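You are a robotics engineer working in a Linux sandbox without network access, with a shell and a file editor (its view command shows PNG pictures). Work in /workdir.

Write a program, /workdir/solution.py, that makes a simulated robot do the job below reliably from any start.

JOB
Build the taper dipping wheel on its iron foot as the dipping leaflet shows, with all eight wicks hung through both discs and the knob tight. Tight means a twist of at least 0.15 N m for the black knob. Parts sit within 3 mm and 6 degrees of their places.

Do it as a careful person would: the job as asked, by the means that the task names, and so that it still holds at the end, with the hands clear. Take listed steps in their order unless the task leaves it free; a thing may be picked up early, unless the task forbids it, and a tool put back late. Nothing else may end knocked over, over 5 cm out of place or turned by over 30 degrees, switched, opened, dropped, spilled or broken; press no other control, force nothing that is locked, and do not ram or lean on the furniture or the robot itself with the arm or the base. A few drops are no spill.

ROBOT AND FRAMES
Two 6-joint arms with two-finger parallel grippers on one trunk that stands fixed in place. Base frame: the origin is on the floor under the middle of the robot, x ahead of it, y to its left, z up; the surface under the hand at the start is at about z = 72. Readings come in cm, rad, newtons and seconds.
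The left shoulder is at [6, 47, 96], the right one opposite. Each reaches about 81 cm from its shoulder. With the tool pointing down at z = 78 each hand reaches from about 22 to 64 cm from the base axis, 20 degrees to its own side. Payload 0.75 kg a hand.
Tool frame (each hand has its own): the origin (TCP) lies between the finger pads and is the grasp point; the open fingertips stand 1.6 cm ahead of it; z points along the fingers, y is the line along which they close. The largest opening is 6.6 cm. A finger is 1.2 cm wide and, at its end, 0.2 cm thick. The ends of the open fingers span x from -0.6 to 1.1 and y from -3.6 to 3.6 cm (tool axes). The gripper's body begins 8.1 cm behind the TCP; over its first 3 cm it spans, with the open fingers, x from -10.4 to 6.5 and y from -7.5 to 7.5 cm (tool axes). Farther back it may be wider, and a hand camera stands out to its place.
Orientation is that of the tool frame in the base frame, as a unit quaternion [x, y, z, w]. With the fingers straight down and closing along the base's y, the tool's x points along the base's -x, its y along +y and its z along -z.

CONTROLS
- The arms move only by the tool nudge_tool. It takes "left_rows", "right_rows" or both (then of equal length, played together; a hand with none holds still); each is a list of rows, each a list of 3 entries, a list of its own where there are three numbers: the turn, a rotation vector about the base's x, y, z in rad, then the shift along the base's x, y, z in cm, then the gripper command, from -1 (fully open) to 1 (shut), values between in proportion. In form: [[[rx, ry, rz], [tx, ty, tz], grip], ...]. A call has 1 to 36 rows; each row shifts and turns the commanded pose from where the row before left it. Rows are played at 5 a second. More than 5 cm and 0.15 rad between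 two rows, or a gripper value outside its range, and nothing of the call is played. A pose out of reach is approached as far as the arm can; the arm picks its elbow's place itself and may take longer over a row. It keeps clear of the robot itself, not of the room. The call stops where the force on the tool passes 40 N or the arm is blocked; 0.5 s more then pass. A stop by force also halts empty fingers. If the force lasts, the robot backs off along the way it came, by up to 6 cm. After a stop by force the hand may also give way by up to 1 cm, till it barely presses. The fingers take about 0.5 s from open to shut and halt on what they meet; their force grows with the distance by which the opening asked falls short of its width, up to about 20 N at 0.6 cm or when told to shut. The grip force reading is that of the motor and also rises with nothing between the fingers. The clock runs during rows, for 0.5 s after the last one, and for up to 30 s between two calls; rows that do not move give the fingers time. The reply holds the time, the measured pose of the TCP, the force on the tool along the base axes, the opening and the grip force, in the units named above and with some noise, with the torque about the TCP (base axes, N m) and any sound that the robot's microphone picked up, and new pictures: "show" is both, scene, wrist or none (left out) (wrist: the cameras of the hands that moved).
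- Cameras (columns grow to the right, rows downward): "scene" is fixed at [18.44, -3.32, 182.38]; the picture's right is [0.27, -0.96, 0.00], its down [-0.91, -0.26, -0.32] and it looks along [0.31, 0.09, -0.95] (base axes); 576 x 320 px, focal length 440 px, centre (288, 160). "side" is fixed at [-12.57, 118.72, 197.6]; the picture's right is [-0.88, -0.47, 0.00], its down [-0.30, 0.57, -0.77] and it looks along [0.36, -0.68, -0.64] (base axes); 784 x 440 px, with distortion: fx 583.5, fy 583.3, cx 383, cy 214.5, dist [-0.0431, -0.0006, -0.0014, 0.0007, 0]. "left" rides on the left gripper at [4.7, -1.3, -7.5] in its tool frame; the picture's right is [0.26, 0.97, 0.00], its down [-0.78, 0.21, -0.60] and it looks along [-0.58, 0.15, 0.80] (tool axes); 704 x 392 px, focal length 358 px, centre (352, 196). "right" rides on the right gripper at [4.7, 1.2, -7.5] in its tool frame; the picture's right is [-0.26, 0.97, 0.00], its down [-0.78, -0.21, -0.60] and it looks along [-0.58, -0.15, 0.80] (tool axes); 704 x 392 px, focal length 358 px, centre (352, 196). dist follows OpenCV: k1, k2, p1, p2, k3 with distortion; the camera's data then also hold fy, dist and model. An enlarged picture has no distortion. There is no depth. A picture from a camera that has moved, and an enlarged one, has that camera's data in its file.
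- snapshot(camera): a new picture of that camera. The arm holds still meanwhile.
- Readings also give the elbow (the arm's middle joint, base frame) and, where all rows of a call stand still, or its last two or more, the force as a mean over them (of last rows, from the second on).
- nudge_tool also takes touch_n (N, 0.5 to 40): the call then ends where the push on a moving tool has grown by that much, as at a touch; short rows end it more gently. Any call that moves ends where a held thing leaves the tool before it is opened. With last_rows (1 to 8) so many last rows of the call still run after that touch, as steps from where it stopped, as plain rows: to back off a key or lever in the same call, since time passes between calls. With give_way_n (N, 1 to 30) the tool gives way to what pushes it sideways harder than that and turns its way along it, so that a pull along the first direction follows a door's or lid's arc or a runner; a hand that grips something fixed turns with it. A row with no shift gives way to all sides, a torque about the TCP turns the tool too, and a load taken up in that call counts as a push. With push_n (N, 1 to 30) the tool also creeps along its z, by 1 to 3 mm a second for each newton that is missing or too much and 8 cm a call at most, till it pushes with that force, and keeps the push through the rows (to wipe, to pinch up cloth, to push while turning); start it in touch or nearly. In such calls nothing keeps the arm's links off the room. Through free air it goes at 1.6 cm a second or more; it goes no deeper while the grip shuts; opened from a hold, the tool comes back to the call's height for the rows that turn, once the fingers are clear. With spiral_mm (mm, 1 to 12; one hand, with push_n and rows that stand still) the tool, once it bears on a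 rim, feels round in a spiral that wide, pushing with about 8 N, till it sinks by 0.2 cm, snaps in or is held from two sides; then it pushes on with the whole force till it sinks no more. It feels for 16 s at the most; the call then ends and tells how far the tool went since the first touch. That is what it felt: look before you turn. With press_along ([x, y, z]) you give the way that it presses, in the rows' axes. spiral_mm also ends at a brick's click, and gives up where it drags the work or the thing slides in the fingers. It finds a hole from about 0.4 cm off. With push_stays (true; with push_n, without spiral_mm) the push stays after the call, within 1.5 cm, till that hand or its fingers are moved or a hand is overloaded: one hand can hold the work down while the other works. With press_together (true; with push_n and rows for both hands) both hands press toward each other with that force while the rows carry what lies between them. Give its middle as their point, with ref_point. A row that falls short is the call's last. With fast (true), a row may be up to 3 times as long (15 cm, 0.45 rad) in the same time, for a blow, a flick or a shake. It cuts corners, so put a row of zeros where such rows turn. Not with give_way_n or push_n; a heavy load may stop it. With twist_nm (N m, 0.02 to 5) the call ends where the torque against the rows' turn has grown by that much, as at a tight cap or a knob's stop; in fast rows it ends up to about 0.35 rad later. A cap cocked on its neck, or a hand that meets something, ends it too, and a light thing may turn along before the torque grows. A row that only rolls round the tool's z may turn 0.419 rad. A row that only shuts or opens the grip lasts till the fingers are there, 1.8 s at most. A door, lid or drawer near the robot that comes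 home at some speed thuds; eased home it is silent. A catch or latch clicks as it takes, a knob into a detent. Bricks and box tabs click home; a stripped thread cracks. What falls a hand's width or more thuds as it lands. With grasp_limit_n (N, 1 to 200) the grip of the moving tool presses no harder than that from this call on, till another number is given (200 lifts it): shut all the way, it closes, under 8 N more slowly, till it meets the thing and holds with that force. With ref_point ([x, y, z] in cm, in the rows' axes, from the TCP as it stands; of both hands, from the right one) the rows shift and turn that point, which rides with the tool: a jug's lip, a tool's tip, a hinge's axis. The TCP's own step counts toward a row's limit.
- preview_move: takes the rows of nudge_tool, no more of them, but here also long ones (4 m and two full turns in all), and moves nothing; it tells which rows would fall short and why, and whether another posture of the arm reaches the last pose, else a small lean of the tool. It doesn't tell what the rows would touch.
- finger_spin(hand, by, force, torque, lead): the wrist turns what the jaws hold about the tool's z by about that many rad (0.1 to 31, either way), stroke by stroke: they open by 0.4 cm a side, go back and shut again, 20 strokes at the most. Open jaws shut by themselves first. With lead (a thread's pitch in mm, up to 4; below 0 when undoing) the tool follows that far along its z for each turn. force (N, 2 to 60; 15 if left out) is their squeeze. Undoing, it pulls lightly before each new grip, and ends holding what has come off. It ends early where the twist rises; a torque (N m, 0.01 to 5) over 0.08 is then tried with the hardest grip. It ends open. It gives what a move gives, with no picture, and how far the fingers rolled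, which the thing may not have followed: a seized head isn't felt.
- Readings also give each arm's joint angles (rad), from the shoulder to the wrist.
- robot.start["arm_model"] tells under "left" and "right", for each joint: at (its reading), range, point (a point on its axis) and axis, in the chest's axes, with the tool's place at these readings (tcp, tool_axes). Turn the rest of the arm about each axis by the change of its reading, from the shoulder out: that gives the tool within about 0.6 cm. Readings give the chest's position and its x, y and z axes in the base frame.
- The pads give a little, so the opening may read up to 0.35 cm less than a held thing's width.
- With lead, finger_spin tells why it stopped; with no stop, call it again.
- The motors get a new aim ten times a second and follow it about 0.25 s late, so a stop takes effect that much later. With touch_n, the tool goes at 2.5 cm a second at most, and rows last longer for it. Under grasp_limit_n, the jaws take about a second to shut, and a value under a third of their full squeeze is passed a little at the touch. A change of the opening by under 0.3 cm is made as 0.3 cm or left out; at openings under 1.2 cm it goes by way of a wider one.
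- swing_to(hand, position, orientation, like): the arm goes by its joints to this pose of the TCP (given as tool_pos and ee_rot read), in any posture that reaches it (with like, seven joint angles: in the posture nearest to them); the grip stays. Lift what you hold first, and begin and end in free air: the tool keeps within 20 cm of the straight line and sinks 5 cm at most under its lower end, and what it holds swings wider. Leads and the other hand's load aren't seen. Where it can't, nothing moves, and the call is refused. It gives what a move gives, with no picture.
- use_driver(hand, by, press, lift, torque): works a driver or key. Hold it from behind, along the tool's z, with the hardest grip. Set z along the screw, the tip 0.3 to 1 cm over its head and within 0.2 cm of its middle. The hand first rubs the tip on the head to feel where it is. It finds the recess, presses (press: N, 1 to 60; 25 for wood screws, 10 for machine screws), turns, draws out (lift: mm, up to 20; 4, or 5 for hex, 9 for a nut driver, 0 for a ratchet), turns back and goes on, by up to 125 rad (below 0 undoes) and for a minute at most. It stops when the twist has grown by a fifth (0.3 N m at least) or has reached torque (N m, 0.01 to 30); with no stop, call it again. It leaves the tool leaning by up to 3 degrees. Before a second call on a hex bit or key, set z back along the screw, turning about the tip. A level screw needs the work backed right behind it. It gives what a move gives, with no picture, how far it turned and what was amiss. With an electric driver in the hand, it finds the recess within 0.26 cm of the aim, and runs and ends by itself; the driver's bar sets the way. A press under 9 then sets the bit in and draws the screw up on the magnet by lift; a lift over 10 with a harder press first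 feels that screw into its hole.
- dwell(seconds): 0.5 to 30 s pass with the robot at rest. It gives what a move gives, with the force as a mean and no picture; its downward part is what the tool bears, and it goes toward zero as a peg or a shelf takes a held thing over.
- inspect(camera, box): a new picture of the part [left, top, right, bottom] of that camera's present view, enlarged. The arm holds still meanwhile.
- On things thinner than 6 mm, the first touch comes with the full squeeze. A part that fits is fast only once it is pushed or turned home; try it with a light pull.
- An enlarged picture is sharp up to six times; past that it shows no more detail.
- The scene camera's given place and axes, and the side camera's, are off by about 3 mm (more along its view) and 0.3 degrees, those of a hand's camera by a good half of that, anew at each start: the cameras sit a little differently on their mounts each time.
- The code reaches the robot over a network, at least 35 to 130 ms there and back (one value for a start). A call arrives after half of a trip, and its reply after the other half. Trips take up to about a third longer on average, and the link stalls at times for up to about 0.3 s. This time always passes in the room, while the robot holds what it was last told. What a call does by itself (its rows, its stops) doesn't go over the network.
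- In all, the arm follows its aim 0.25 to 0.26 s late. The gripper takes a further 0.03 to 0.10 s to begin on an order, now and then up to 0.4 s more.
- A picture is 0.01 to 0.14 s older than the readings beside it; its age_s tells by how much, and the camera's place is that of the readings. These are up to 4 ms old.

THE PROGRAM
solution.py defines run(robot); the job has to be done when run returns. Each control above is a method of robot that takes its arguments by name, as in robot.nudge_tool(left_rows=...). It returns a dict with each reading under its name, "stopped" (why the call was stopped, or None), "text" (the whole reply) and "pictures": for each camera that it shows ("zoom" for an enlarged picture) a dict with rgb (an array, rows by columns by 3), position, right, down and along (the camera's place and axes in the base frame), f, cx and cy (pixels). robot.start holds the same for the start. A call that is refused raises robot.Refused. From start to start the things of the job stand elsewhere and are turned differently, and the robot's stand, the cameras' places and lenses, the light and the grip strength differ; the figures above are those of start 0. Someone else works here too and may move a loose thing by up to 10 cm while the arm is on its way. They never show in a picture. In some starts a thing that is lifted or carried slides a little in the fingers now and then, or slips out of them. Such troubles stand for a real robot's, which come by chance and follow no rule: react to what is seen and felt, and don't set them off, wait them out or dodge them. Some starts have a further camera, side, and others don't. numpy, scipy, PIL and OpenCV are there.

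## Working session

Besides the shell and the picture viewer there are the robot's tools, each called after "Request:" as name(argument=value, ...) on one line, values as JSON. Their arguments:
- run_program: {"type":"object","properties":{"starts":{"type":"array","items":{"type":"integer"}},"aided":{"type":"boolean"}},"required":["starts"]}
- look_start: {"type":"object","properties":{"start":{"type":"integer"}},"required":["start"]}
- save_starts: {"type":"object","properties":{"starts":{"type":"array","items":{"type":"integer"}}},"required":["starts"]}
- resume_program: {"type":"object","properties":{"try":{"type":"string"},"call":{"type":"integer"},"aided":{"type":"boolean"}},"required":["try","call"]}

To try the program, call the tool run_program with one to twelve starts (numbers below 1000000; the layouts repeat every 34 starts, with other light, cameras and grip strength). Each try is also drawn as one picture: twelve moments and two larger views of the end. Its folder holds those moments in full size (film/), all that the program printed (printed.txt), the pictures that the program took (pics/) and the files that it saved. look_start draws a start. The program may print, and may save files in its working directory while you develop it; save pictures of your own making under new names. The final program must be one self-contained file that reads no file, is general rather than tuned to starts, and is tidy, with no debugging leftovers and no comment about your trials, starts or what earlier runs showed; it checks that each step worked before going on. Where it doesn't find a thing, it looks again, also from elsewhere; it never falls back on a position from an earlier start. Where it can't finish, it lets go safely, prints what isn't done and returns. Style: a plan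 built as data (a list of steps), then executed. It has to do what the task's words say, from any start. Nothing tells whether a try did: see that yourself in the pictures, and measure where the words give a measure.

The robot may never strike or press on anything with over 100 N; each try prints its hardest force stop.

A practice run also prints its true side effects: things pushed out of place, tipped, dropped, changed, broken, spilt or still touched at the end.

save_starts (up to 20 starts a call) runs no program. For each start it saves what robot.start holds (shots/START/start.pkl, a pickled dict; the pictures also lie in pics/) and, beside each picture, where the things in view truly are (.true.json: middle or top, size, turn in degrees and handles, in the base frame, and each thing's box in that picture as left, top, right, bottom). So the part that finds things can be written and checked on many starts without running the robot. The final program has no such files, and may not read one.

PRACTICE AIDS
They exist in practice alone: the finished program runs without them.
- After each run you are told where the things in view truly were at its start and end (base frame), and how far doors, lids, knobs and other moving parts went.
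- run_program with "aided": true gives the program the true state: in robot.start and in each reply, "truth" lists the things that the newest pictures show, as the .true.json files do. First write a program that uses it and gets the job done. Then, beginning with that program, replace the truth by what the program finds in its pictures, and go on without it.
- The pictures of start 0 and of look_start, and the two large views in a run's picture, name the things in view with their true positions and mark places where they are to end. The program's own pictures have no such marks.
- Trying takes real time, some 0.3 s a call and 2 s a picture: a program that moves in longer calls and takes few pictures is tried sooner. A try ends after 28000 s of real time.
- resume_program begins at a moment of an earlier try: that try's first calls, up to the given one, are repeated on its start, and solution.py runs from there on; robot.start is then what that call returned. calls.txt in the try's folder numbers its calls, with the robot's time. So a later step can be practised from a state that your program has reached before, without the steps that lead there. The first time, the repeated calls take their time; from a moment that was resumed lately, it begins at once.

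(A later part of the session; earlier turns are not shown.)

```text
[41 55s] first [-0.04  2.21  1.91]
[42 56s]     [0.16 0.31 0.91] [ 0.03 -0.06 -0.17]
[43 57s]     [0.06 0.41 0.81] [ 0.13  0.09 -0.23]
[44 58s]     [-0.14  0.21  0.61] [-0.2  -0.05  0.16]
[45 59s]     [ 0.56 -0.99 -0.79] [-0.15 -0.11 -0.34]
[45 59s] cpu 2

start 11: the program ran to its end; ended at 60 s after 45 calls; force stops 0; side effects: none; picture: runs/008_start11/film.png
truly, at the start (base frame, cm): square post middle [35.3, 39.0, 79.9], turned -88.0 degrees; red guide disc middle [39.3, -18.0, 73.6], turned 1.0 degrees; blue wick disc middle [31.3, -32.9, 73.7], turned 100.0 degrees; wooden sleeve middle [49.0, -32.9, 74.9], turned 66.0 degrees; white keeper disc middle [55.5, -19.0, 73.4], turned 120.0 degrees; weighted wick middle [44.2, 41.9, 79.0], turned 2.0 degrees; weighted wick middle [44.3, 36.9, 79.0], turned 2.0 degrees; weighted wick middle [44.5, 31.9, 79.0], turned 2.0 degrees; weighted wick middle [44.7, 26.9, 79.0], turned 2.0 degrees; weighted wick middle [49.2, 42.1, 79.0], turned 2.0 degrees; weighted wick middle [49.3, 37.1, 79.0], turned 2.0 degrees; weighted wick middle [49.5, 32.1, 79.0], turned 2.0 degrees; weighted wick middle [49.7, 27.1, 79.0], turned 2.0 degrees; black knob middle [39.7, 30.0, 74.1], turned 60.0 degrees; iron foot middle [42.0, 5.0, 73.7], turned -90.0 degrees; wick rack board middle [41.4, 34.3, 77.4], turned -88.0 degrees
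truly, at the end (base frame, cm): square post middle [35.3, 39.0, 79.9], turned -88.0 degrees; red guide disc middle [39.3, -18.0, 73.6], turned 1.0 degrees; blue wick disc middle [31.3, -32.9, 73.7], turned 100.0 degrees; wooden sleeve middle [49.0, -32.9, 74.9], turned 66.0 degrees; white keeper disc middle [55.5, -19.0, 73.4], turned 120.0 degrees; weighted wick middle [44.3, 36.9, 79.0], turned 2.0 degrees; weighted wick middle [44.5, 31.9, 79.0], turned 2.0 degrees; weighted wick middle [44.7, 26.9, 79.0], turned 2.0 degrees; weighted wick middle [49.3, 37.1, 79.0], turned 2.0 degrees; weighted wick middle [49.5, 32.1, 79.0], turned 2.0 degrees; weighted wick middle [49.7, 27.1, 79.0], turned 2.0 degrees; black knob middle [39.7, 30.0, 74.1], turned 60.0 degrees; iron foot middle [42.0, 5.0, 73.7], turned -90.0 degrees; disc board middle [41.6, -23.5, 72.3], turned -83.0 degrees; wick rack board middle [41.4, 34.3, 77.4], turned -88.0 degrees; dipping leaflet middle [75.3, 11.8, 85.3], turned -79.0 degrees
[0 0s] left True [-0.    0.    0.   -0.37  0.13 -0.09]
[0 0s] right True [ 0.    0.    0.   -0.12 -0.15  0.11]
[2 6s] right (45, -28) miss mm [ 0.66  0.29 -2.5 ] [ 2.99  1.27  8.38  3.46  2.97  3.5  19.21 22.38 10.32  2.97]
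[4 9s] right (62, -25) miss mm [ 1.37  0.57 -2.3 ] [ 3.05  0.09  7.74  2.76  2.99  3.13 17.71 24.14 10.6   2.98]
[6 11s] right (47, -2) miss mm [-2.65 -0.99  2.7 ] [ 2.55  1.    8.42  2.58  2.96  2.84 18.93 22.78 10.21  2.97]
[9 17s] left (47, 30) miss mm [ 0.85 -0.62  2.4 ] [ 2.98  2.19  7.17  3.52  3.1   3.46 19.9  22.07 11.01  3.11]
[11 19s] left (34, 30) miss mm [-0.57  0.26  0.3 ] [ 3.01  2.29  6.86  3.43  2.82  2.61 19.83 22.31 11.05  2.82]
[13 22s] left (47, 6) miss mm [ 0.7 -1.3 -1. ] [ 3.01  1.73  6.42  3.29  2.87  2.67 18.7  23.91 11.01  2.87]
[16 28s] first [2.38 0.61 1.04]
[17 29s]     [-1.42 -0.69 -2.56] [-0.31 -0.05  0.09]
[18 30s]     [-0.22 -1.59 -1.86] [-0.22  0.25 -0.1 ]
[19 31s]     [ 0.98 -0.69 -0.36] [ 0.13 -0.03 -0.13]
[20 32s]     [ 0.78  0.41 -0.26] [ 0.18 -0.16  0.23]
[21 34s] first [-1.99  1.6  -0.07]
[22 35s]     [-1.09  0.4   0.63] [-0.03 -0.11  0.08]
[23 36s]     [-0.29  1.1   0.63] [ 0.04 -0.2  -0.04]
[24 37s]     [-0.89  0.1  -1.17] [-0.21  0.1   0.03]
[25 38s]     [-0.29  0.4  -0.47] [0.   0.16 0.1 ]
[26 39s] first [ 1.8  -1.07 -2.12]
[27 40s]     [ 0.3   0.53 -1.42] [ 0.03 -0.06 -0.17]
[28 41s]     [-0.1  -0.17 -1.52] [-0.31  0.07 -0.  ]
[29 42s]     [-0.4  -0.27 -0.62] [-0.14  0.   -0.08]
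[30 43s]     [ 0.   -0.47 -0.52] [-0.14  0.   -0.08]
[31 44s] first [-0.1  -0.75  0.64]
[32 46s]     [ 0.3  -0.45  0.94] [ 0.2  -0.12 -0.25]
[33 46s]     [-0.7   0.45  0.44] [0.25 0.09 0.18]
[34 48s]     [-0.8   0.45  0.34] [0.28 0.13 0.05]
[35 48s]     [-0.6   0.15 -0.76] [0.07 0.3  0.14]
[36 50s] first [-0.44  0.38  1.22]
[37 51s]     [-0.74 -0.42 -0.38] [ 0.1   0.08 -0.12]
[38 52s]     [-0.54  0.88  0.72] [ 0.06 -0.    0.5 ]
[39 53s]     [0.16 0.18 1.02] [ 0.07  0.07 -0.02]
[40 54s]     [0.26 0.08 0.82] [ 0.13 -0.03 -0.13]
[41 56s] first [ 0.66 -1.19  2.11]
[42 57s]     [-0.54 -0.29 -0.49] [ 0.31  0.14 -0.06]
[43 58s]     [-0.34 -0.79 -0.29] [-0.17  0.23  0.18]
[44 59s]     [ 0.36 -0.59  0.01] [ 0.03  0.17 -0.01]
[45 60s]     [-1.04  0.51  0.11] [0.03 0.06 0.09]
[45 60s] cpu 3

start 12: the program ran to its end; ended at 59 s after 45 calls; force stops 0; side effects: none; picture: runs/008_start12/film.png
truly, at the start (base frame, cm): square post middle [36.0, 36.0, 79.9], turned -90.0 degrees; red guide disc middle [39.9, -17.8, 73.6], turned 33.0 degrees; blue wick disc middle [39.9, -42.2, 73.5], turned 163.0 degrees; wooden sleeve middle [41.0, -28.4, 74.9], turned 164.0 degrees; white keeper disc middle [65.5, -19.5, 72.9], turned 180.0 degrees; weighted wick middle [45.0, 38.5, 79.0], turned 0.0 degrees; weighted wick middle [45.0, 33.5, 79.0], turned 0.0 degrees; weighted wick middle [45.0, 28.5, 79.0], turned 0.0 degrees; weighted wick middle [45.0, 23.5, 79.0], turned 0.0 degrees; weighted wick middle [50.0, 38.5, 79.0], turned 0.0 degrees; black knob middle [27.4, 22.1, 73.6], turned 92.0 degrees; wick rack board middle [42.0, 31.0, 77.4], turned -90.0 degrees; sticky-footed wick middle [50.0, 55.1, 75.7], turned 0.0 degrees; wick plate middle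 [50.0, 62.0, 72.2], turned -90.0 degrees; iron foot middle [42.0, 0.0, 73.7], turned -90.0 degrees; drilled craft stick middle [62.0, 54.8, 73.5], turned -90.0 degrees
truly, at the end (base frame, cm): square post middle [36.0, 36.0, 79.9], turned -90.0 degrees; red guide disc middle [39.9, -17.8, 73.6], turned 33.0 degrees; blue wick disc middle [39.9, -42.2, 73.5], turned 163.0 degrees; wooden sleeve middle [41.0, -28.4, 74.9], turned 164.0 degrees; white keeper disc middle [65.5, -19.5, 72.9], turned 180.0 degrees; weighted wick middle [45.0, 38.5, 79.0], turned 0.0 degrees; weighted wick middle [45.0, 33.5, 79.0], turned 0.0 degrees; weighted wick middle [45.0, 28.5, 79.0], turned 0.0 degrees; weighted wick middle [45.0, 23.5, 79.0], turned 0.0 degrees; weighted wick middle [50.0, 33.5, 79.0], turned 0.0 degrees; weighted wick middle [50.0, 28.5, 79.0], turned 0.0 degrees; black knob middle [27.4, 22.1, 73.6], turned 92.0 degrees; iron foot middle [42.0, 0.0, 73.7], turned -90.0 degrees; disc board middle [37.7, -25.1, 72.3], turned -88.0 degrees; wick rack board middle [42.0, 31.0, 77.4], turned -90.0 degrees; wick plate middle [50.0, 62.0, 72.2], turned -90.0 degrees
[0 0s] left True [ 0.   -0.   -0.   -0.36 -0.    0.24]
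[0 0s] right True [-0.    0.    0.    0.01  0.12  0.04]
[2 6s] right (45, -28) miss mm [-0.41 -0.55  0.39] [ 3.01  1.12  8.42  3.48  3.04  3.48 19.09 22.17 10.21  2.96]
[4 8s] right (62, -25) miss mm [-0.18 -0.73 -3.71] [ 2.94  0.08  9.1   3.55  3.61  3.21 17.61 24.65 10.07  2.97]
[6 11s] right (47, -2) miss mm [-1.04  1.09  0.39] [ 2.35  0.17  9.04  3.54  3.61  2.99 17.73 24.56  9.84  3.01]
[9 16s] left (47, 30) miss mm [-0.35 -0.88  2.08] [ 3.12  2.25  7.84  2.64  2.87  3.5  19.92 22.45 11.21  2.87]
[11 18s] left (34, 30) miss mm [ 0.96 -0.55  0.48] [ 3.15  2.51  8.3   2.5   2.99  3.51 19.99 22.35 11.34  3.  ]
[13 22s] left (47, 6) miss mm [-0.83  0.01 -1.52] [ 3.05  2.42  8.6   2.4   2.98  3.49 19.19 24.17 11.18  3.  ]
[16 27s] first [0.58 1.11 1.44]
[17 28s]     [-0.72  0.11 -0.16] [ 0.24  0.12 -0.2 ]
[18 29s]     [-0.62  0.51  0.64] [-0.13 -0.03  0.29]
[19 30s]     [0.98 0.91 0.94] [ 0.28 -0.24  0.02]
[20 31s]     [0.28 0.21 0.34] [ 0.13 -0.03 -0.13]
[21 33s] first [ 0.11 -0.5  -3.57]
[22 34s]     [ 0.11  0.4  -0.37] [-0.03 -0.11  0.08]
[23 35s]     [-0.99  1.8   0.23] [0.52 0.21 0.01]
[24 36s]     [-0.39 -0.5  -0.57] [-0.12  0.16 -0.32]
[25 37s]     [0.51 0.1  0.43] [-0.01 -0.18 -0.31]
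[26 38s] first [ 0.5   1.33 -0.62]
[27 39s]     [ 0.5  -0.07 -0.52] [-0.09 -0.39  0.16]
[28 40s]     [0.3  1.23 1.78] [0.04 0.03 0.12]
[29 41s]     [-0.8   0.43 -2.12] [ 0.15 -0.06  0.24]
[30 42s]     [0.3  0.43 1.18] [ 0.1   0.08 -0.12]
[31 44s] first [-0.5  -1.35 -0.36]
[32 45s]     [ 0.3  -0.45  0.24] [-0.2  -0.05  0.16]
[33 46s]     [ 0.2  -0.65 -0.16] [-0.17 -0.15  0.15]
[34 47s]     [-0.    0.15  0.04] [0.31 0.03 0.04]
[35 48s]     [0.1  0.25 0.14] [ 0.35  0.01 -0.04]
[36 49s] first [-1.24  0.28 -1.18]
[37 50s]     [ 0.66 -0.12  0.62] [ 0.22 -0.3   0.26]
[38 51s]     [ 0.96  0.08 -0.78] [-0.14  0.12  0.17]
[39 52s]     [ 0.76 -0.02  1.22] [0.04 0.03 0.12]
[40 53s]     [-0.64 -0.02 -0.48] [0.14 0.21 0.02]
[41 55s] first [-1.04  0.11  1.21]
[42 56s]     [-0.54  0.71  0.51] [-0.16  0.08  0.3 ]
[43 57s]     [-0.24  0.61  0.01] [-0.01 -0.07 -0.06]
[44 58s]     [-0.54  0.81 -0.49] [ 0.07  0.18 -0.11]
[45 59s]     [ 0.16 -0.49  1.21] [ 0.07  0.07 -0.02]
[45 59s] cpu 3

start 13: the program ran to its end; ended at 59 s after 45 calls; force stops 0; side effects: none; picture: runs/008_start13/film.png
truly, at the start (base frame, cm): square post middle [41.7, 35.8, 79.9], turned -92.0 degrees; red guide disc middle [40.6, -21.7, 73.6], turned -116.0 degrees; blue wick disc middle [39.6, -41.9, 73.5], turned -129.0 degrees; wooden sleeve middle [52.1, -35.8, 74.9], turned 91.0 degrees; white keeper disc middle [59.7, -21.0, 73.4], turned -76.0 degrees; weighted wick middle [50.8, 38.0, 79.0], turned -2.0 degrees; weighted wick middle [50.6, 33.0, 79.0], turned -2.0 degrees; weighted wick middle [50.5, 28.0, 79.0], turned -2.0 degrees; weighted wick middle [50.3, 23.0, 79.0], turned -2.0 degrees; weighted wick middle [55.8, 37.9, 79.0], turned -2.0 degrees; weighted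 wick middle [55.6, 32.9, 79.0], turned -2.0 degrees; weighted wick middle [55.5, 27.9, 79.0], turned -2.0 degrees; weighted wick middle [55.3, 22.9, 79.0], turned -2.0 degrees; black knob middle [31.5, 28.8, 73.5], turned 142.0 degrees; iron foot middle [47.0, 0.0, 73.7], turned -90.0 degrees; wick rack board middle [47.5, 30.6, 77.4], turned -92.0 degrees
truly, at the end (base frame, cm): square post middle [41.7, 35.8, 79.9], turned -92.0 degrees; red guide disc middle [40.6, -21.7, 73.6], turned -116.0 degrees; blue wick disc middle [39.6, -41.9, 73.5], turned -129.0 degrees; wooden sleeve middle [52.1, -35.8, 74.9], turned 91.0 degrees; white keeper disc middle [59.7, -21.0, 73.4], turned -76.0 degrees; weighted wick middle [50.8, 38.0, 79.0], turned -2.0 degrees; weighted wick middle [50.6, 33.0, 79.0], turned -2.0 degrees; weighted wick middle [50.5, 28.0, 79.0], turned -2.0 degrees; weighted wick middle [50.3, 23.0, 79.0], turned -2.0 degrees; weighted wick middle [55.8, 37.9, 79.0], turned -2.0 degrees; weighted wick middle [55.6, 32.9, 79.0], turned -2.0 degrees; weighted wick middle [55.5, 27.9, 79.0], turned -2.0 degrees; weighted wick middle [55.3, 22.9, 79.0], turned -2.0 degrees; black knob middle [31.5, 28.8, 73.5], turned 142.0 degrees; iron foot middle [47.0, 0.0, 73.7], turned -90.0 degrees; disc board middle [49.3, -26.3, 72.3], turned -93.0 degrees
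[0 0s] left True [-0.    0.   -0.   -0.12 -0.06  0.31]
[0 0s] right True [ 0.    0.    0.    0.21 -0.07 -0.48]
[2 6s] right (45, -28) miss mm [-0.32 -0.97 -1.59] [ 2.98  1.2   8.37  3.5   2.96  3.52 19.16 22.29 10.33  2.96]
[4 8s] right (62, -25) miss mm [ 0.79  1.34 -2.09] [ 3.13  0.26  7.78  3.51  2.98  3.57 17.92 23.94 10.57  2.97]
[6 10s] right (47, -2) miss mm [-0.38  2.21  0.91] [ 3.09  0.38  7.31  3.25  3.05  3.13 18.08 23.8  10.27  3.03]
[9 16s] left (47, 30) miss mm [-0.28  1.35  1.47] [ 2.86  2.99  8.21  2.63  3.13  3.5  20.53 21.72 10.16  3.13]
[11 18s] left (34, 30) miss mm [-1.    0.06  0.47] [ 2.95  3.05  7.81  2.24  2.8   3.54 20.44 22.43 10.45  2.8 ]
[13 21s] left (47, 6) miss mm [ 0.76 -1.31 -1.53] [ 2.98  2.49  7.33  2.32  2.94  3.1  19.11 24.64 10.32  2.93]
[16 27s] first [-1.22 -1.19 -0.26]
[17 28s]     [ 0.38 -0.49 -0.46] [-0.11 -0.1  -0.09]
[18 29s]     [ 0.28 -0.79 -0.56] [-0.14  0.   -0.08]
[19 30s]     [-0.02 -0.09 -0.46] [-0.08 -0.09 -0.2 ]
[20 31s]     [ 0.28 -0.59 -0.46] [-0.07  0.03  0.05]
[21 33s] first [-0.39  0.    1.53]
[22 34s]     [ 0.61 -0.3   0.73] [ 0.34  0.04 -0.07]
[23 35s]     [0.91 0.3  1.03] [-0.15  0.15 -0.21]
[24 36s]     [ 0.41  0.6  -0.97] [-0.13 -0.03  0.29]
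[25 37s]     [-0.19 -1.1  -1.87] [-0.22  0.36 -0.19]
[26 38s] first [ 0.7  -1.07 -0.22]
[27 39s]     [ 0.1   0.83 -0.32] [ 0.24  0.12 -0.2 ]
[28 40s]     [-0.6   0.03 -0.92] [-0.22  0.17  0.42]
[29 41s]     [0.   0.83 0.58] [ 0.16 -0.2   0.37]
[30 42s]     [ 0.2  -0.07  0.08] [ 0.07  0.07 -0.02]
[31 44s] first [ 0.1  -0.45 -0.26]
[32 44s]     [1.1  0.85 0.94] [ 0.31 -0.23 -0.09]
[33 45s]     [-0.3   0.55 -0.26] [0.05 0.03 0.46]
[34 46s]     [-0.9  -0.25 -0.46] [-0.33 -0.02 -0.29]
[35 47s]     [-0.9  -0.25 -0.46] [-0.33 -0.02 -0.29]
[36 49s] first [ 0.46 -1.12  0.72]
[37 50s]     [0.06 0.28 0.32] [-0.02  0.01  0.33]
[38 51s]     [-0.14  0.18  0.22] [-0.05  0.11  0.34]
[39 52s]     [ 0.26  0.38 -0.28] [ 0.09 -0.15 -0.28]
[40 53s]     [-0.64  0.58 -0.58] [-0.2  -0.05  0.16]
[41 54s] first [-0.24  1.81  2.21]
[42 56s]     [ 0.06 -0.69 -0.69] [-0.1   0.02  0.16]
[43 56s]     [-0.14 -0.29 -0.49] [0.   0.28 0.  ]
[44 58s]     [-0.24  0.11 -0.29] [0.14 0.21 0.02]
[45 58s]     [ 0.56 -0.39 -0.29] [-0.04  0.04 -0.05]
[45 58s] cpu 2

start 15: the program ran to its end; ended at 63 s after 45 calls; force stops 0; side effects: none; picture: runs/008_start15/film.png
truly, at the start (base frame, cm): square post middle [31.6, 40.6, 79.9], turned -91.0 degrees; red guide disc middle [29.1, -14.0, 73.6], turned -90.0 degrees; blue wick disc middle [32.7, -30.1, 73.7], turned -104.0 degrees; wooden sleeve middle [43.0, -28.3, 74.9], turned -90.0 degrees; white keeper disc middle [47.3, -11.0, 73.4], turned 117.0 degrees; weighted wick middle [40.6, 43.0, 79.0], turned -1.0 degrees; weighted wick middle [40.6, 38.0, 79.0], turned -1.0 degrees; weighted wick middle [40.5, 33.0, 79.0], turned -1.0 degrees; weighted wick middle [40.4, 28.0, 79.0], turned -1.0 degrees; weighted wick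 middle [45.6, 42.9, 79.0], turned -1.0 degrees; weighted wick middle [45.6, 37.9, 79.0], turned -1.0 degrees; weighted wick middle [45.5, 32.9, 79.0], turned -1.0 degrees; weighted wick middle [45.4, 27.9, 79.0], turned -1.0 degrees; black knob middle [20.5, 39.4, 73.5], turned -109.0 degrees; iron foot middle [37.0, 5.0, 73.7], turned -90.0 degrees; disc board middle [36.0, -21.1, 72.3], turned -90.0 degrees
truly, at the end (base frame, cm): square post middle [31.6, 40.6, 79.9], turned -91.0 degrees; red guide disc middle [29.1, -14.0, 73.6], turned -90.0 degrees; blue wick disc middle [32.7, -30.1, 73.7], turned -104.0 degrees; wooden sleeve middle [43.0, -28.3, 74.9], turned -90.0 degrees; white keeper disc middle [47.3, -11.0, 73.4], turned 117.0 degrees; weighted wick middle [40.6, 43.0, 79.0], turned -1.0 degrees; weighted wick middle [40.6, 38.0, 79.0], turned -1.0 degrees; weighted wick middle [40.5, 33.0, 79.0], turned -1.0 degrees; weighted wick middle [40.4, 28.0, 79.0], turned -1.0 degrees; weighted wick middle [45.6, 42.9, 79.0], turned -1.0 degrees; weighted wick middle [45.6, 37.9, 79.0], turned -1.0 degrees; weighted wick middle [45.5, 32.9, 79.0], turned -1.0 degrees; weighted wick middle [45.4, 27.9, 79.0], turned -1.0 degrees; black knob middle [20.5, 39.4, 73.5], turned -109.0 degrees; disc board middle [36.0, -21.1, 72.3], turned -90.0 degrees; iron foot middle [37.0, 5.0, 73.7], turned -90.0 degrees
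[0 0s] left True [ 0.    0.    0.    0.2  -0.24 -0.28]
[0 0s] right True [-0.   -0.    0.   -0.1  -0.03 -0.06]
[2 6s] right (45, -28) miss mm [-0.16  0.36 -2.39] [ 3.01  1.14  8.43  3.47  3.01  3.49 19.12 22.2  10.2   2.99]
[4 9s] right (62, -25) miss mm [ 1.54 -1.66  0.11] [ 2.83  0.68  8.12  2.67  2.85  3.09 18.66 22.06 10.31  3.  ]
[6 11s] right (47, -2) miss mm [-0.96  0.87  0.51] [ 2.28  0.79  8.09  2.5   2.81  2.94 18.8  21.94  9.97  3.05]
[9 17s] left (47, 30) miss mm [ 0.24 -0.51  1.27] [ 2.98  0.94  7.44  3.49  3.27  3.5  19.14 21.75 10.59  3.3 ]
[11 20s] left (34, 30) miss mm [ 1.2  -0.2  -1.03] [ 3.    2.14  7.69  3.48  3.45  3.48 19.89 21.06 10.61  3.48]
[13 23s] left (47, 6) miss mm [-0.98 -0.97 -2.43] [ 2.81  1.95  8.    3.4   3.49  3.46 18.26 24.3   9.7   3.51]
[16 29s] first [-0.12  0.11  0.94]
[17 30s]     [0.08 1.21 0.34] [ 0.29 -0.01  0.17]
[18 31s]     [ 0.28 -0.69 -0.26] [-0.06  0.07 -0.43]
[19 32s]     [-0.42  0.11 -0.36] [-0.14  0.12  0.17]
[20 33s]     [-0.42  0.11 -0.36] [-0.14  0.12  0.17]
[21 35s] first [ 0.11 -0.4  -0.17]
[22 36s]     [ 0.21 -0.1   0.53] [-0.15 -0.11 -0.34]
[23 37s]     [-0.29 -1.1  -1.77] [-0.27  0.19  0.14]
[24 38s]     [0.21 1.   1.53] [ 0.14 -0.17 -0.01]
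[25 39s]     [-0.79 -0.4  -1.17] [-0.28  0.34  0.02]
[26 41s] first [-0.4  -0.17 -0.92]
[27 42s]     [ 0.4   0.23 -0.12] [ 0.18 -0.05  0.14]
[28 43s]     [ 0.   -0.47 -0.82] [-0.14  0.   -0.08]
[29 44s]     [ 0.5  -0.27  0.18] [-0.07  0.03  0.05]
[30 45s]     [-0.1  -0.37 -1.72] [ 0.03 -0.06 -0.17]
[31 46s] first [ 0.1   0.05 -0.86]
[32 48s]     [0.6  0.45 1.14] [0.03 0.06 0.09]
[33 49s]     [ 0.6  -0.05  0.64] [-0.01 -0.07 -0.06]
[34 50s]     [-0.1  -0.65 -1.36] [-0.11 -0.1  -0.09]
[35 51s]     [0.5  0.35 0.54] [-0.01 -0.07 -0.06]
[36 52s] first [ 0.66 -0.62 -0.18]
[37 53s]     [-0.54  0.38 -0.38] [0.   0.16 0.1 ]
[38 54s]     [-0.54  0.58 -0.38] [-0.03  0.15  0.2 ]
[39 56s]     [ 0.96 -0.82  0.22] [-0.09 -0.21 -0.45]
[40 57s]     [ 0.46 -0.12 -0.08] [-0.09 -0.02  0.19]
[41 58s] first [0.16 1.31 1.21]
[42 59s]     [0.36 0.11 0.21] [0.11 0.2  0.13]
[43 60s]     [0.36 0.01 0.01] [0.11 0.2  0.13]
[44 62s]     [0.36 0.01 0.01] [0.11 0.2  0.13]
[45 62s]     [-0.64 -0.79 -1.59] [-0.1   0.25 -0.03]
[45 62s] cpu 2
```

```bash
cd /workdir && wc -l src/*.py dev/*.py && ls runs
```

```text
   87 src/a_geom.py
  170 src/b_shape.py
  117 src/c_parts.py
  202 src/d_fit.py
   84 src/e_arm.py
  111 src/f_belief.py
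  141 src/g_hand.py
  243 src/h_shop.py
   29 src/i_kinds.py
   48 dev/dims.py
   43 dev/fitarm.py
   77 dev/hooks.py
   51 dev/kin.py
   24 dev/lib.py
   23 dev/x_survey.py
 1450 total
002_start0
003_start0
004_start0
005_start0
005_start14
005_start4
006_start8
007_start1
007_start2
008_start0
008_start10
008_start11
008_start12
008_start13
008_start15
008_start3
008_start4
008_start5
008_start6
008_start7
008_start9
```

```bash
cd /workdir && cat src/a_geom.py src/b_shape.py src/c_parts.py
```

```text
"""Builds the taper dipping wheel with two camera-guided arms.  Units: cm, rad, N."""
import functools
import itertools
from dataclasses import dataclass, field

import cv2
import numpy as np
from scipy.linalg import block_diag
from scipy.spatial import ConvexHull
from scipy.spatial.transform import Rotation

DEG = np.pi / 180
UP = np.array([0.0, 0.0, 1.0])


# ---------------------------------------------------------------- rigid motions

def pose(rotation=None, place=None):
    m = np.eye(4)
    if rotation is not None:
        m[:3, :3] = rotation
    if place is not None:
        m[:3, 3] = place
    return m


def shift(x=0.0, y=0.0, z=0.0):
    return pose(place=(x, y, z))


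def turn_y(angle):
    c, s = np.cos(angle), np.sin(angle)
    return np.array([[c, 0, s, 0], [0, 1, 0, 0], [-s, 0, c, 0], [0, 0, 0, 1.0]])


def turn_z(angle):
    c, s = np.cos(angle), np.sin(angle)
    return np.array([[c, -s, 0, 0], [s, c, 0, 0], [0, 0, 1, 0], [0, 0, 0, 1.0]])


def inverse(m):
    return pose(m[:3, :3].T, -m[:3, :3].T @ m[:3, 3])


def carry(m, points):
    return np.asarray(points) @ m[:3, :3].T + m[:3, 3]


def nudged(m, twist):
    """The pose turned about its own origin and shifted; the twist is in base axes."""
    rotation = cv2.Rodrigues(np.array(twist[:3], float))[0]
    return pose(rotation @ m[:3, :3], m[:3, 3] + twist[3:])


def between(a, b):
    """The twist that nudges pose a to pose b."""
    return np.r_[Rotation.from_matrix(b[:3, :3] @ a[:3, :3].T).as_rotvec(), b[:3, 3] - a[:3, 3]]


def unit(v):
    return v / (np.linalg.norm(v, axis=-1, keepdims=True) + 1e-12)


def wrap(angle, period=2 * np.pi):
    return (angle + period / 2) % period - period / 2


def yaw_of(m):
    return np.arctan2(m[1, 0] - m[0, 1], m[0, 0] + m[1, 1])


def tilt_of(m):
    return np.arccos(np.clip(m[2, 2], -1, 1))


def spread(turn, place):
    """A covariance of a twist; each argument is one deviation or three."""
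    return np.diag(np.r_[np.broadcast_to(turn, 3), np.broadcast_to(place, 3)] ** 2)


def both(m):
    """Carries a twist from a pose's own axes to the base axes."""
    return np.kron(np.eye(2), m[:3, :3])


def raised(m, height):
    return shift(z=height) @ m


# ---------------------------------------------------------------- solids and shapes

FINE_STEP = 0.18


class Block:
    """A convex solid, given by its corners."""

    def __init__(self, corners):
        self.corners = np.asarray(corners, float)
        self.planes = np.unique(ConvexHull(self.corners).equations.round(6), axis=0)

    def skin(self, step):
        """Points along the solid's edges and diagonals."""
        faces = ConvexHull(self.corners).simplices
        pairs = {tuple(sorted((f[k - 1], f[k]))) for f in faces for k in range(3)}
        return np.vstack([np.linspace(a, b, int(np.linalg.norm(b - a) / step) + 2)
                          for a, b in self.corners[list(pairs)]])

    def distance(self, points):
        return (points @ self.planes[:, :3].T + self.planes[:, 3]).max(-1)

    def hides(self, eye, points, grow):
        height = self.planes[:, :3] @ eye + self.planes[:, 3] - grow
        rate = (points - eye) @ self.planes[:, :3].T
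        reach = -height / np.where(np.abs(rate) < 1e-9, 1e-9, rate)
        enter = np.where(rate < 0, reach, 0).max(1)
        leave = np.where(rate >= 0, reach, 1).min(1)
        return np.maximum(enter, 0) < np.minimum(leave, 1)


def box(x, y, z):
    return Block(list(itertools.product(x, y, z)))


class Drum:
    """A solid cylinder about the z axis."""

    def __init__(self, radius, low, high):
        self.radius, self.low, self.high = radius, low, high
        self.corners = self.skin(max(high - low, radius / 2))

    def skin(self, step):
        angles = np.linspace(0, 2 * np.pi, max(6, int(2 * np.pi * self.radius / min(step, self.radius / 2))), endpoint=False)
        levels = np.linspace(self.low, self.high, int((self.high - self.low) / step) + 2)
        return np.array([[self.radius * np.cos(a), self.radius * np.sin(a), z] for a in angles for z in levels])

    def distance(self, points):
        out = np.hypot(points[..., 0], points[..., 1]) - self.radius
        over = np.maximum(self.low - points[..., 2], points[..., 2] - self.high)
        return np.where((out > 0) & (over > 0), np.hypot(out, over), np.maximum(out, over))

    def hides(self, eye, points, grow):
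        ray = points - eye
        a = ray[:, 0] ** 2 + ray[:, 1] ** 2 + 1e-12
        b = ray[:, :2] @ eye[:2]
        gap = b * b - a * (eye[:2] @ eye[:2] - (self.radius + grow) ** 2)
        root = np.sqrt(np.maximum(gap, 0))
        rise = np.where(np.abs(ray[:, 2]) < 1e-9, 1e-9, ray[:, 2])
        low, high = (self.low - grow - eye[2]) / rise, (self.high + grow - eye[2]) / rise
        enter = np.maximum(np.maximum((-b - root) / a, np.minimum(low, high)), 0)
        leave = np.minimum(np.minimum((-b + root) / a, np.maximum(low, high)), 1)
        return (gap > 0) & (enter < leave)


class Shape:
    """The edges that a thing shows in a picture, and the solids that it fills.

    An edge that lies in a recess has a `mouth`: the height at which its visibility is judged.
    An edge's `worth` tells how surely it shows; a `fine` one counts only in a close view.
    """

    def __init__(self, *solids):
        self.solids = list(solids)
        self.rings, self.lines, self.flanks, self.shoulders = [], [], [], []
        self.cache = {}

    def corners(self):
        return np.vstack([solid.corners for solid in self.solids])

    def skin(self):
        return np.unique(np.vstack([s.skin(np.clip(np.ptp(s.corners, axis=0).min() / 2, 0.8, 2.0))
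                                    for s in self.solids]).round(1), axis=0)

    def ball(self):
        """The middle and the radius of a ball round the solids."""
        middle = (self.corners.min(0) + self.corners.max(0)) / 2
        return middle, np.linalg.norm(self.corners - middle, axis=1).max()

    def distance(self, points):
        return np.min([solid.distance(points) for solid in self.solids], axis=0)

    def ring(self, radius, z, centre=(0, 0), mouth=None, worth=1.0, fine=False):
        self.rings.append((radius, z, centre, z if mouth is None else mouth, worth, fine))

    def line(self, a, b, mouth=None, worth=1.0, fine=False):
        self.lines.append((np.array(a, float), np.array(b, float), mouth, worth, fine))

    def outline(self, x, y, z, **more):
        corners = [(x[0], y[0], z), (x[1], y[0], z), (x[1], y[1], z), (x[0], y[1], z)]
        for k in range(4):
            self.line(corners[k - 1], corners[k], **more)

    def square(self, half, z, **more):
        self.outline((-half, half), (-half, half), z, **more)

    def uprights(self, x, y, z, **more):
        for a, b in itertools.product(x, y):
            self.line((a, b, z[0]), (a, b, z[1]), **more)

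    def flank(self, radius, low, high, radius_high=None, worth=1.0):
        self.flanks.append((radius, low, radius if radius_high is None else radius_high, high, worth))

    def shoulder(self, radius, top, rounding, worth=1.0):
        self.shoulders.append((radius - rounding, top - rounding, rounding, worth))

    def fixed_edges(self, step):
        if step not in self.cache:
            rows = [np.zeros((0, 8))]
            for radius, z, centre, mouth, worth, fine in self.rings:
                if fine and step > FINE_STEP:
                    continue
                a = np.linspace(0, 2 * np.pi, max(8, int(2 * np.pi * radius / step)), endpoint=False)
                c, s, one = np.cos(a), np.sin(a), np.ones_like(a)
                rows.append(np.c_[centre[0] + radius * c, centre[1] + radius * s, z * one,
                                  -s, c, 0 * one, mouth * one, worth * one])
            rows += [self.along(a, b, step, mouth, worth) for a, b, mouth, worth, fine in self.lines
                     if not fine or step <= FINE_STEP]
            self.cache[step] = np.vstack(rows)
        return self.cache[step]

    @staticmethod
    def along(a, b, step, mouth, worth):
        count = max(2, int(np.linalg.norm(b - a) / step))
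        points = a + np.outer((np.arange(count) + 1) / (count + 1), b - a)
        one = np.ones(count)
        return np.c_[points, np.outer(one, unit(b - a)),
                     points[:, 2] if mouth is None else mouth * one, worth * one]

    def edges(self, eye, step):
        """Rows of point, tangent, mouth and worth of the edges that face an eye in the shape's frame."""
        rows = [self.fixed_edges(step)]
        bearing, far = np.arctan2(eye[1], eye[0]), np.hypot(eye[0], eye[1]) + 1e-9
        for r0, z0, r1, z1, worth in self.flanks:
            cosine = (r0 + (r1 - r0) * (eye[2] - z0) / (z1 - z0)) / far
            if abs(cosine) < 0.9:
                for a in (bearing + np.arccos(cosine), bearing - np.arccos(cosine)):
                    c, s = np.cos(a), np.sin(a)
                    rows.append(self.along(np.array([r0 * c, r0 * s, z0]), np.array([r1 * c, r1 * s, z1]),
                                           step, None, worth))
        for radius, z, rounding, worth in self.shoulders:
            a = np.linspace(0, 2 * np.pi, max(8, int(2 * np.pi * radius / step)), endpoint=False)
            out = np.c_[np.cos(a), np.sin(a), 0 * a]
            core, tangent = radius * out + z * UP, np.cross(UP, out)
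            normal = unit(np.cross(tangent, core - eye))
            normal *= np.sign(((out + UP) * normal).sum(1))[:, None]
            points = core + rounding * normal
            skyline = (normal[:, 2] > 0) & ((normal * out).sum(1) > 0)
            rows.append(np.c_[points, tangent, points[:, 2], worth + 0 * a][skyline])
        rows = np.vstack(rows)
        probes = rows[:, [0, 1, 6]]
        seen = (rows[:, 6] - rows[:, 2]) * (eye[2] - rows[:, 6]) >= 0
        for solid in self.solids:
            seen &= ~solid.hides(eye, probes, -0.02)
        return rows[seen]


# ---------------------------------------------------------------- the parts
# Each part's frame has its origin at its lower end and z along its axis.

TABLE, MAT = 72.0, 0.6
BORE, HUB, HOLE_CIRCLE = 0.73, 1.5, 4.5
FOOT_PLATE, FOOT_TOP = 1.45, 3.45
POST_HALF, COLLAR_TOP, POST_SHOULDER, POST_TOP = 0.7, 3.0, 13.4, 14.5
WICK_SHANK, WICK_LENGTH, WICK_HEAD = 9.0, 10.5, 0.74
RACK_TOP, RACK_POST = 10.85, (-6.0, 5.0)
RACK_HOLES = [(x, y) for x in (3.0, 8.0) for y in (-7.5, -2.5, 2.5, 7.5)]


def disc_shape(radius, plate, height, holes):
    shape = Shape(Drum(radius, 0, plate), Drum(HUB, plate, height))
    shape.ring(radius, 0, worth=0.7, fine=plate < 0.4)
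    shape.ring(radius, plate)
    shape.ring(HUB, height, worth=0.7)
    shape.ring(HUB, plate, worth=0.4)
    shape.flank(HUB, plate, height)
    shape.square(BORE, height, worth=1.5)
    for angle in np.arange(holes) * np.pi / 4:
        centre = HOLE_CIRCLE * np.cos(angle), HOLE_CIRCLE * np.sin(angle)
        shape.ring(0.45, plate - 0.12, centre, mouth=plate)
        shape.ring(0.57, plate, centre, worth=0.4, fine=True)
    return shape


def foot_shape():
    boss = (-1.7, 1.7)
    shape = Shape(Drum(7, 0, 1.0), Drum(6.55, 1.0, FOOT_PLATE), box(boss, boss, (FOOT_PLATE, FOOT_TOP)))
    shape.ring(7, 0, worth=0.2)
    shape.shoulder(7, FOOT_PLATE, 0.45)
    shape.flank(7, 0, 1.0)
    shape.square(1.7, FOOT_TOP)
    shape.square(1.7, FOOT_PLATE)
    shape.uprights(boss, boss, (FOOT_PLATE, FOOT_TOP))
    shape.square(0.85, FOOT_TOP, worth=0.6, fine=True)
    shape.square(BORE, FOOT_TOP - 0.12, mouth=FOOT_TOP)
    return shape


def sleeve_shape(bore=True):
    shape = Shape(Drum(1.4, 0, 4.6))
    shape.flank(1.4, 0, 4.6)
    for z in (0, 4.6):
        shape.ring(1.4, z)
    if bore:
        shape.square(BORE, 4.6, worth=1.5)
    return shape


def post_shape():
    side = (-POST_HALF, POST_HALF)
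    shape = Shape(Drum(1.4, 2.4, COLLAR_TOP), box(side, side, (0, 13.2)), Drum(0.26, 13.2, POST_TOP))
    shape.ring(1.4, 2.4, worth=0.7)
    shape.ring(1.4, COLLAR_TOP)
    shape.flank(1.4, 2.4, COLLAR_TOP)
    shape.uprights(side, side, (COLLAR_TOP, 13.2))
    shape.uprights(side, side, (0.2, 2.4))
    shape.square(POST_HALF, COLLAR_TOP, worth=0.5)
    shape.square(POST_HALF, 13.2)
    shape.square(0.55, POST_SHOULDER, worth=0.5, fine=True)
    shape.flank(0.26, POST_SHOULDER, POST_TOP - 0.1)
    shape.ring(0.2, POST_TOP, fine=True)
    return shape


def wick_shape():
    shape = Shape(Drum(WICK_HEAD, WICK_SHANK, 10.25), Drum(0.3, 0.4, WICK_SHANK))
    shape.flank(WICK_HEAD, WICK_SHANK + 0.1, 10.2)
    shape.ring(WICK_HEAD, WICK_SHANK + 0.04, worth=0.6)
    shape.shoulder(WICK_HEAD, 10.4, 0.25, worth=0.4)
    shape.flank(0.3, 1.35, WICK_SHANK)
    shape.ring(0.3, 1.34, fine=True)
    shape.flank(0.32, 0.5, 1.3)
    shape.flank(0.05, 0, 0.47, 0.32, worth=2.0)
    return shape


def knob_shape(lobes=True):
    shape = Shape(Drum(1.55, 1.5, 2.9), Drum(1.1, 0, 1.5))
    shape.ring(1.1, 0, worth=0.7)
    shape.flank(1.1, 0, 1.5)
    shape.flank(1.66, 1.5, 2.9, worth=0.5)
    for z, worth in ((1.5, 0.6), (2.92, 1.0)):
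        if lobes:
            corners = [((1.69, 1.56)[k % 2] * np.cos(k * np.pi / 12),
                        (1.69, 1.56)[k % 2] * np.sin(k * np.pi / 12), z) for k in range(24)]
            for k in range(24):
                shape.line(corners[k - 1], corners[k], worth=worth)
        else:
            shape.ring(1.63, z, worth=worth)
    return shape


def rack_shape():
    board, shelf = ((-10.5, 10.5), (-11, 11)), ((1.0, 10.0), (-10.5, 10.5))
    holder = [(c - 1.71, c + 1.71) for c in RACK_POST]
    under = RACK_TOP - 0.6
    shape = Shape(box(*board, (0, MAT)), box(*shelf, (under, RACK_TOP)), box(*holder, (MAT, 2.6)),
                  box(shelf[0], (9.72, 10.5), (MAT, under)), box(shelf[0], (-10.5, -9.72), (MAT, under)))
    shape.outline(*board, 0, worth=0.3)
    shape.outline(*board, MAT - 0.04, worth=0.7)
    shape.outline(*shelf, RACK_TOP)
    shape.outline(*shelf, under)
    shape.uprights(shelf[0], (-10.5, -9.72, 9.72, 10.5), (MAT, under))
    shape.outline(*holder, 2.6)
    shape.outline(*holder, MAT, worth=0.4)
    shape.uprights(*holder, (MAT, 2.6))
    return shape


FOOT, RACK, POST, WICK = foot_shape(), rack_shape(), post_shape(), wick_shape()
RED, BLUE, WHITE = disc_shape(5.6, 0.6, 2.0, 8), disc_shape(5.6, 0.6, 2.2, 8), disc_shape(4.6, 0.3, 1.7, 0)
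SLEEVE, KNOB = sleeve_shape(), knob_shape()
```

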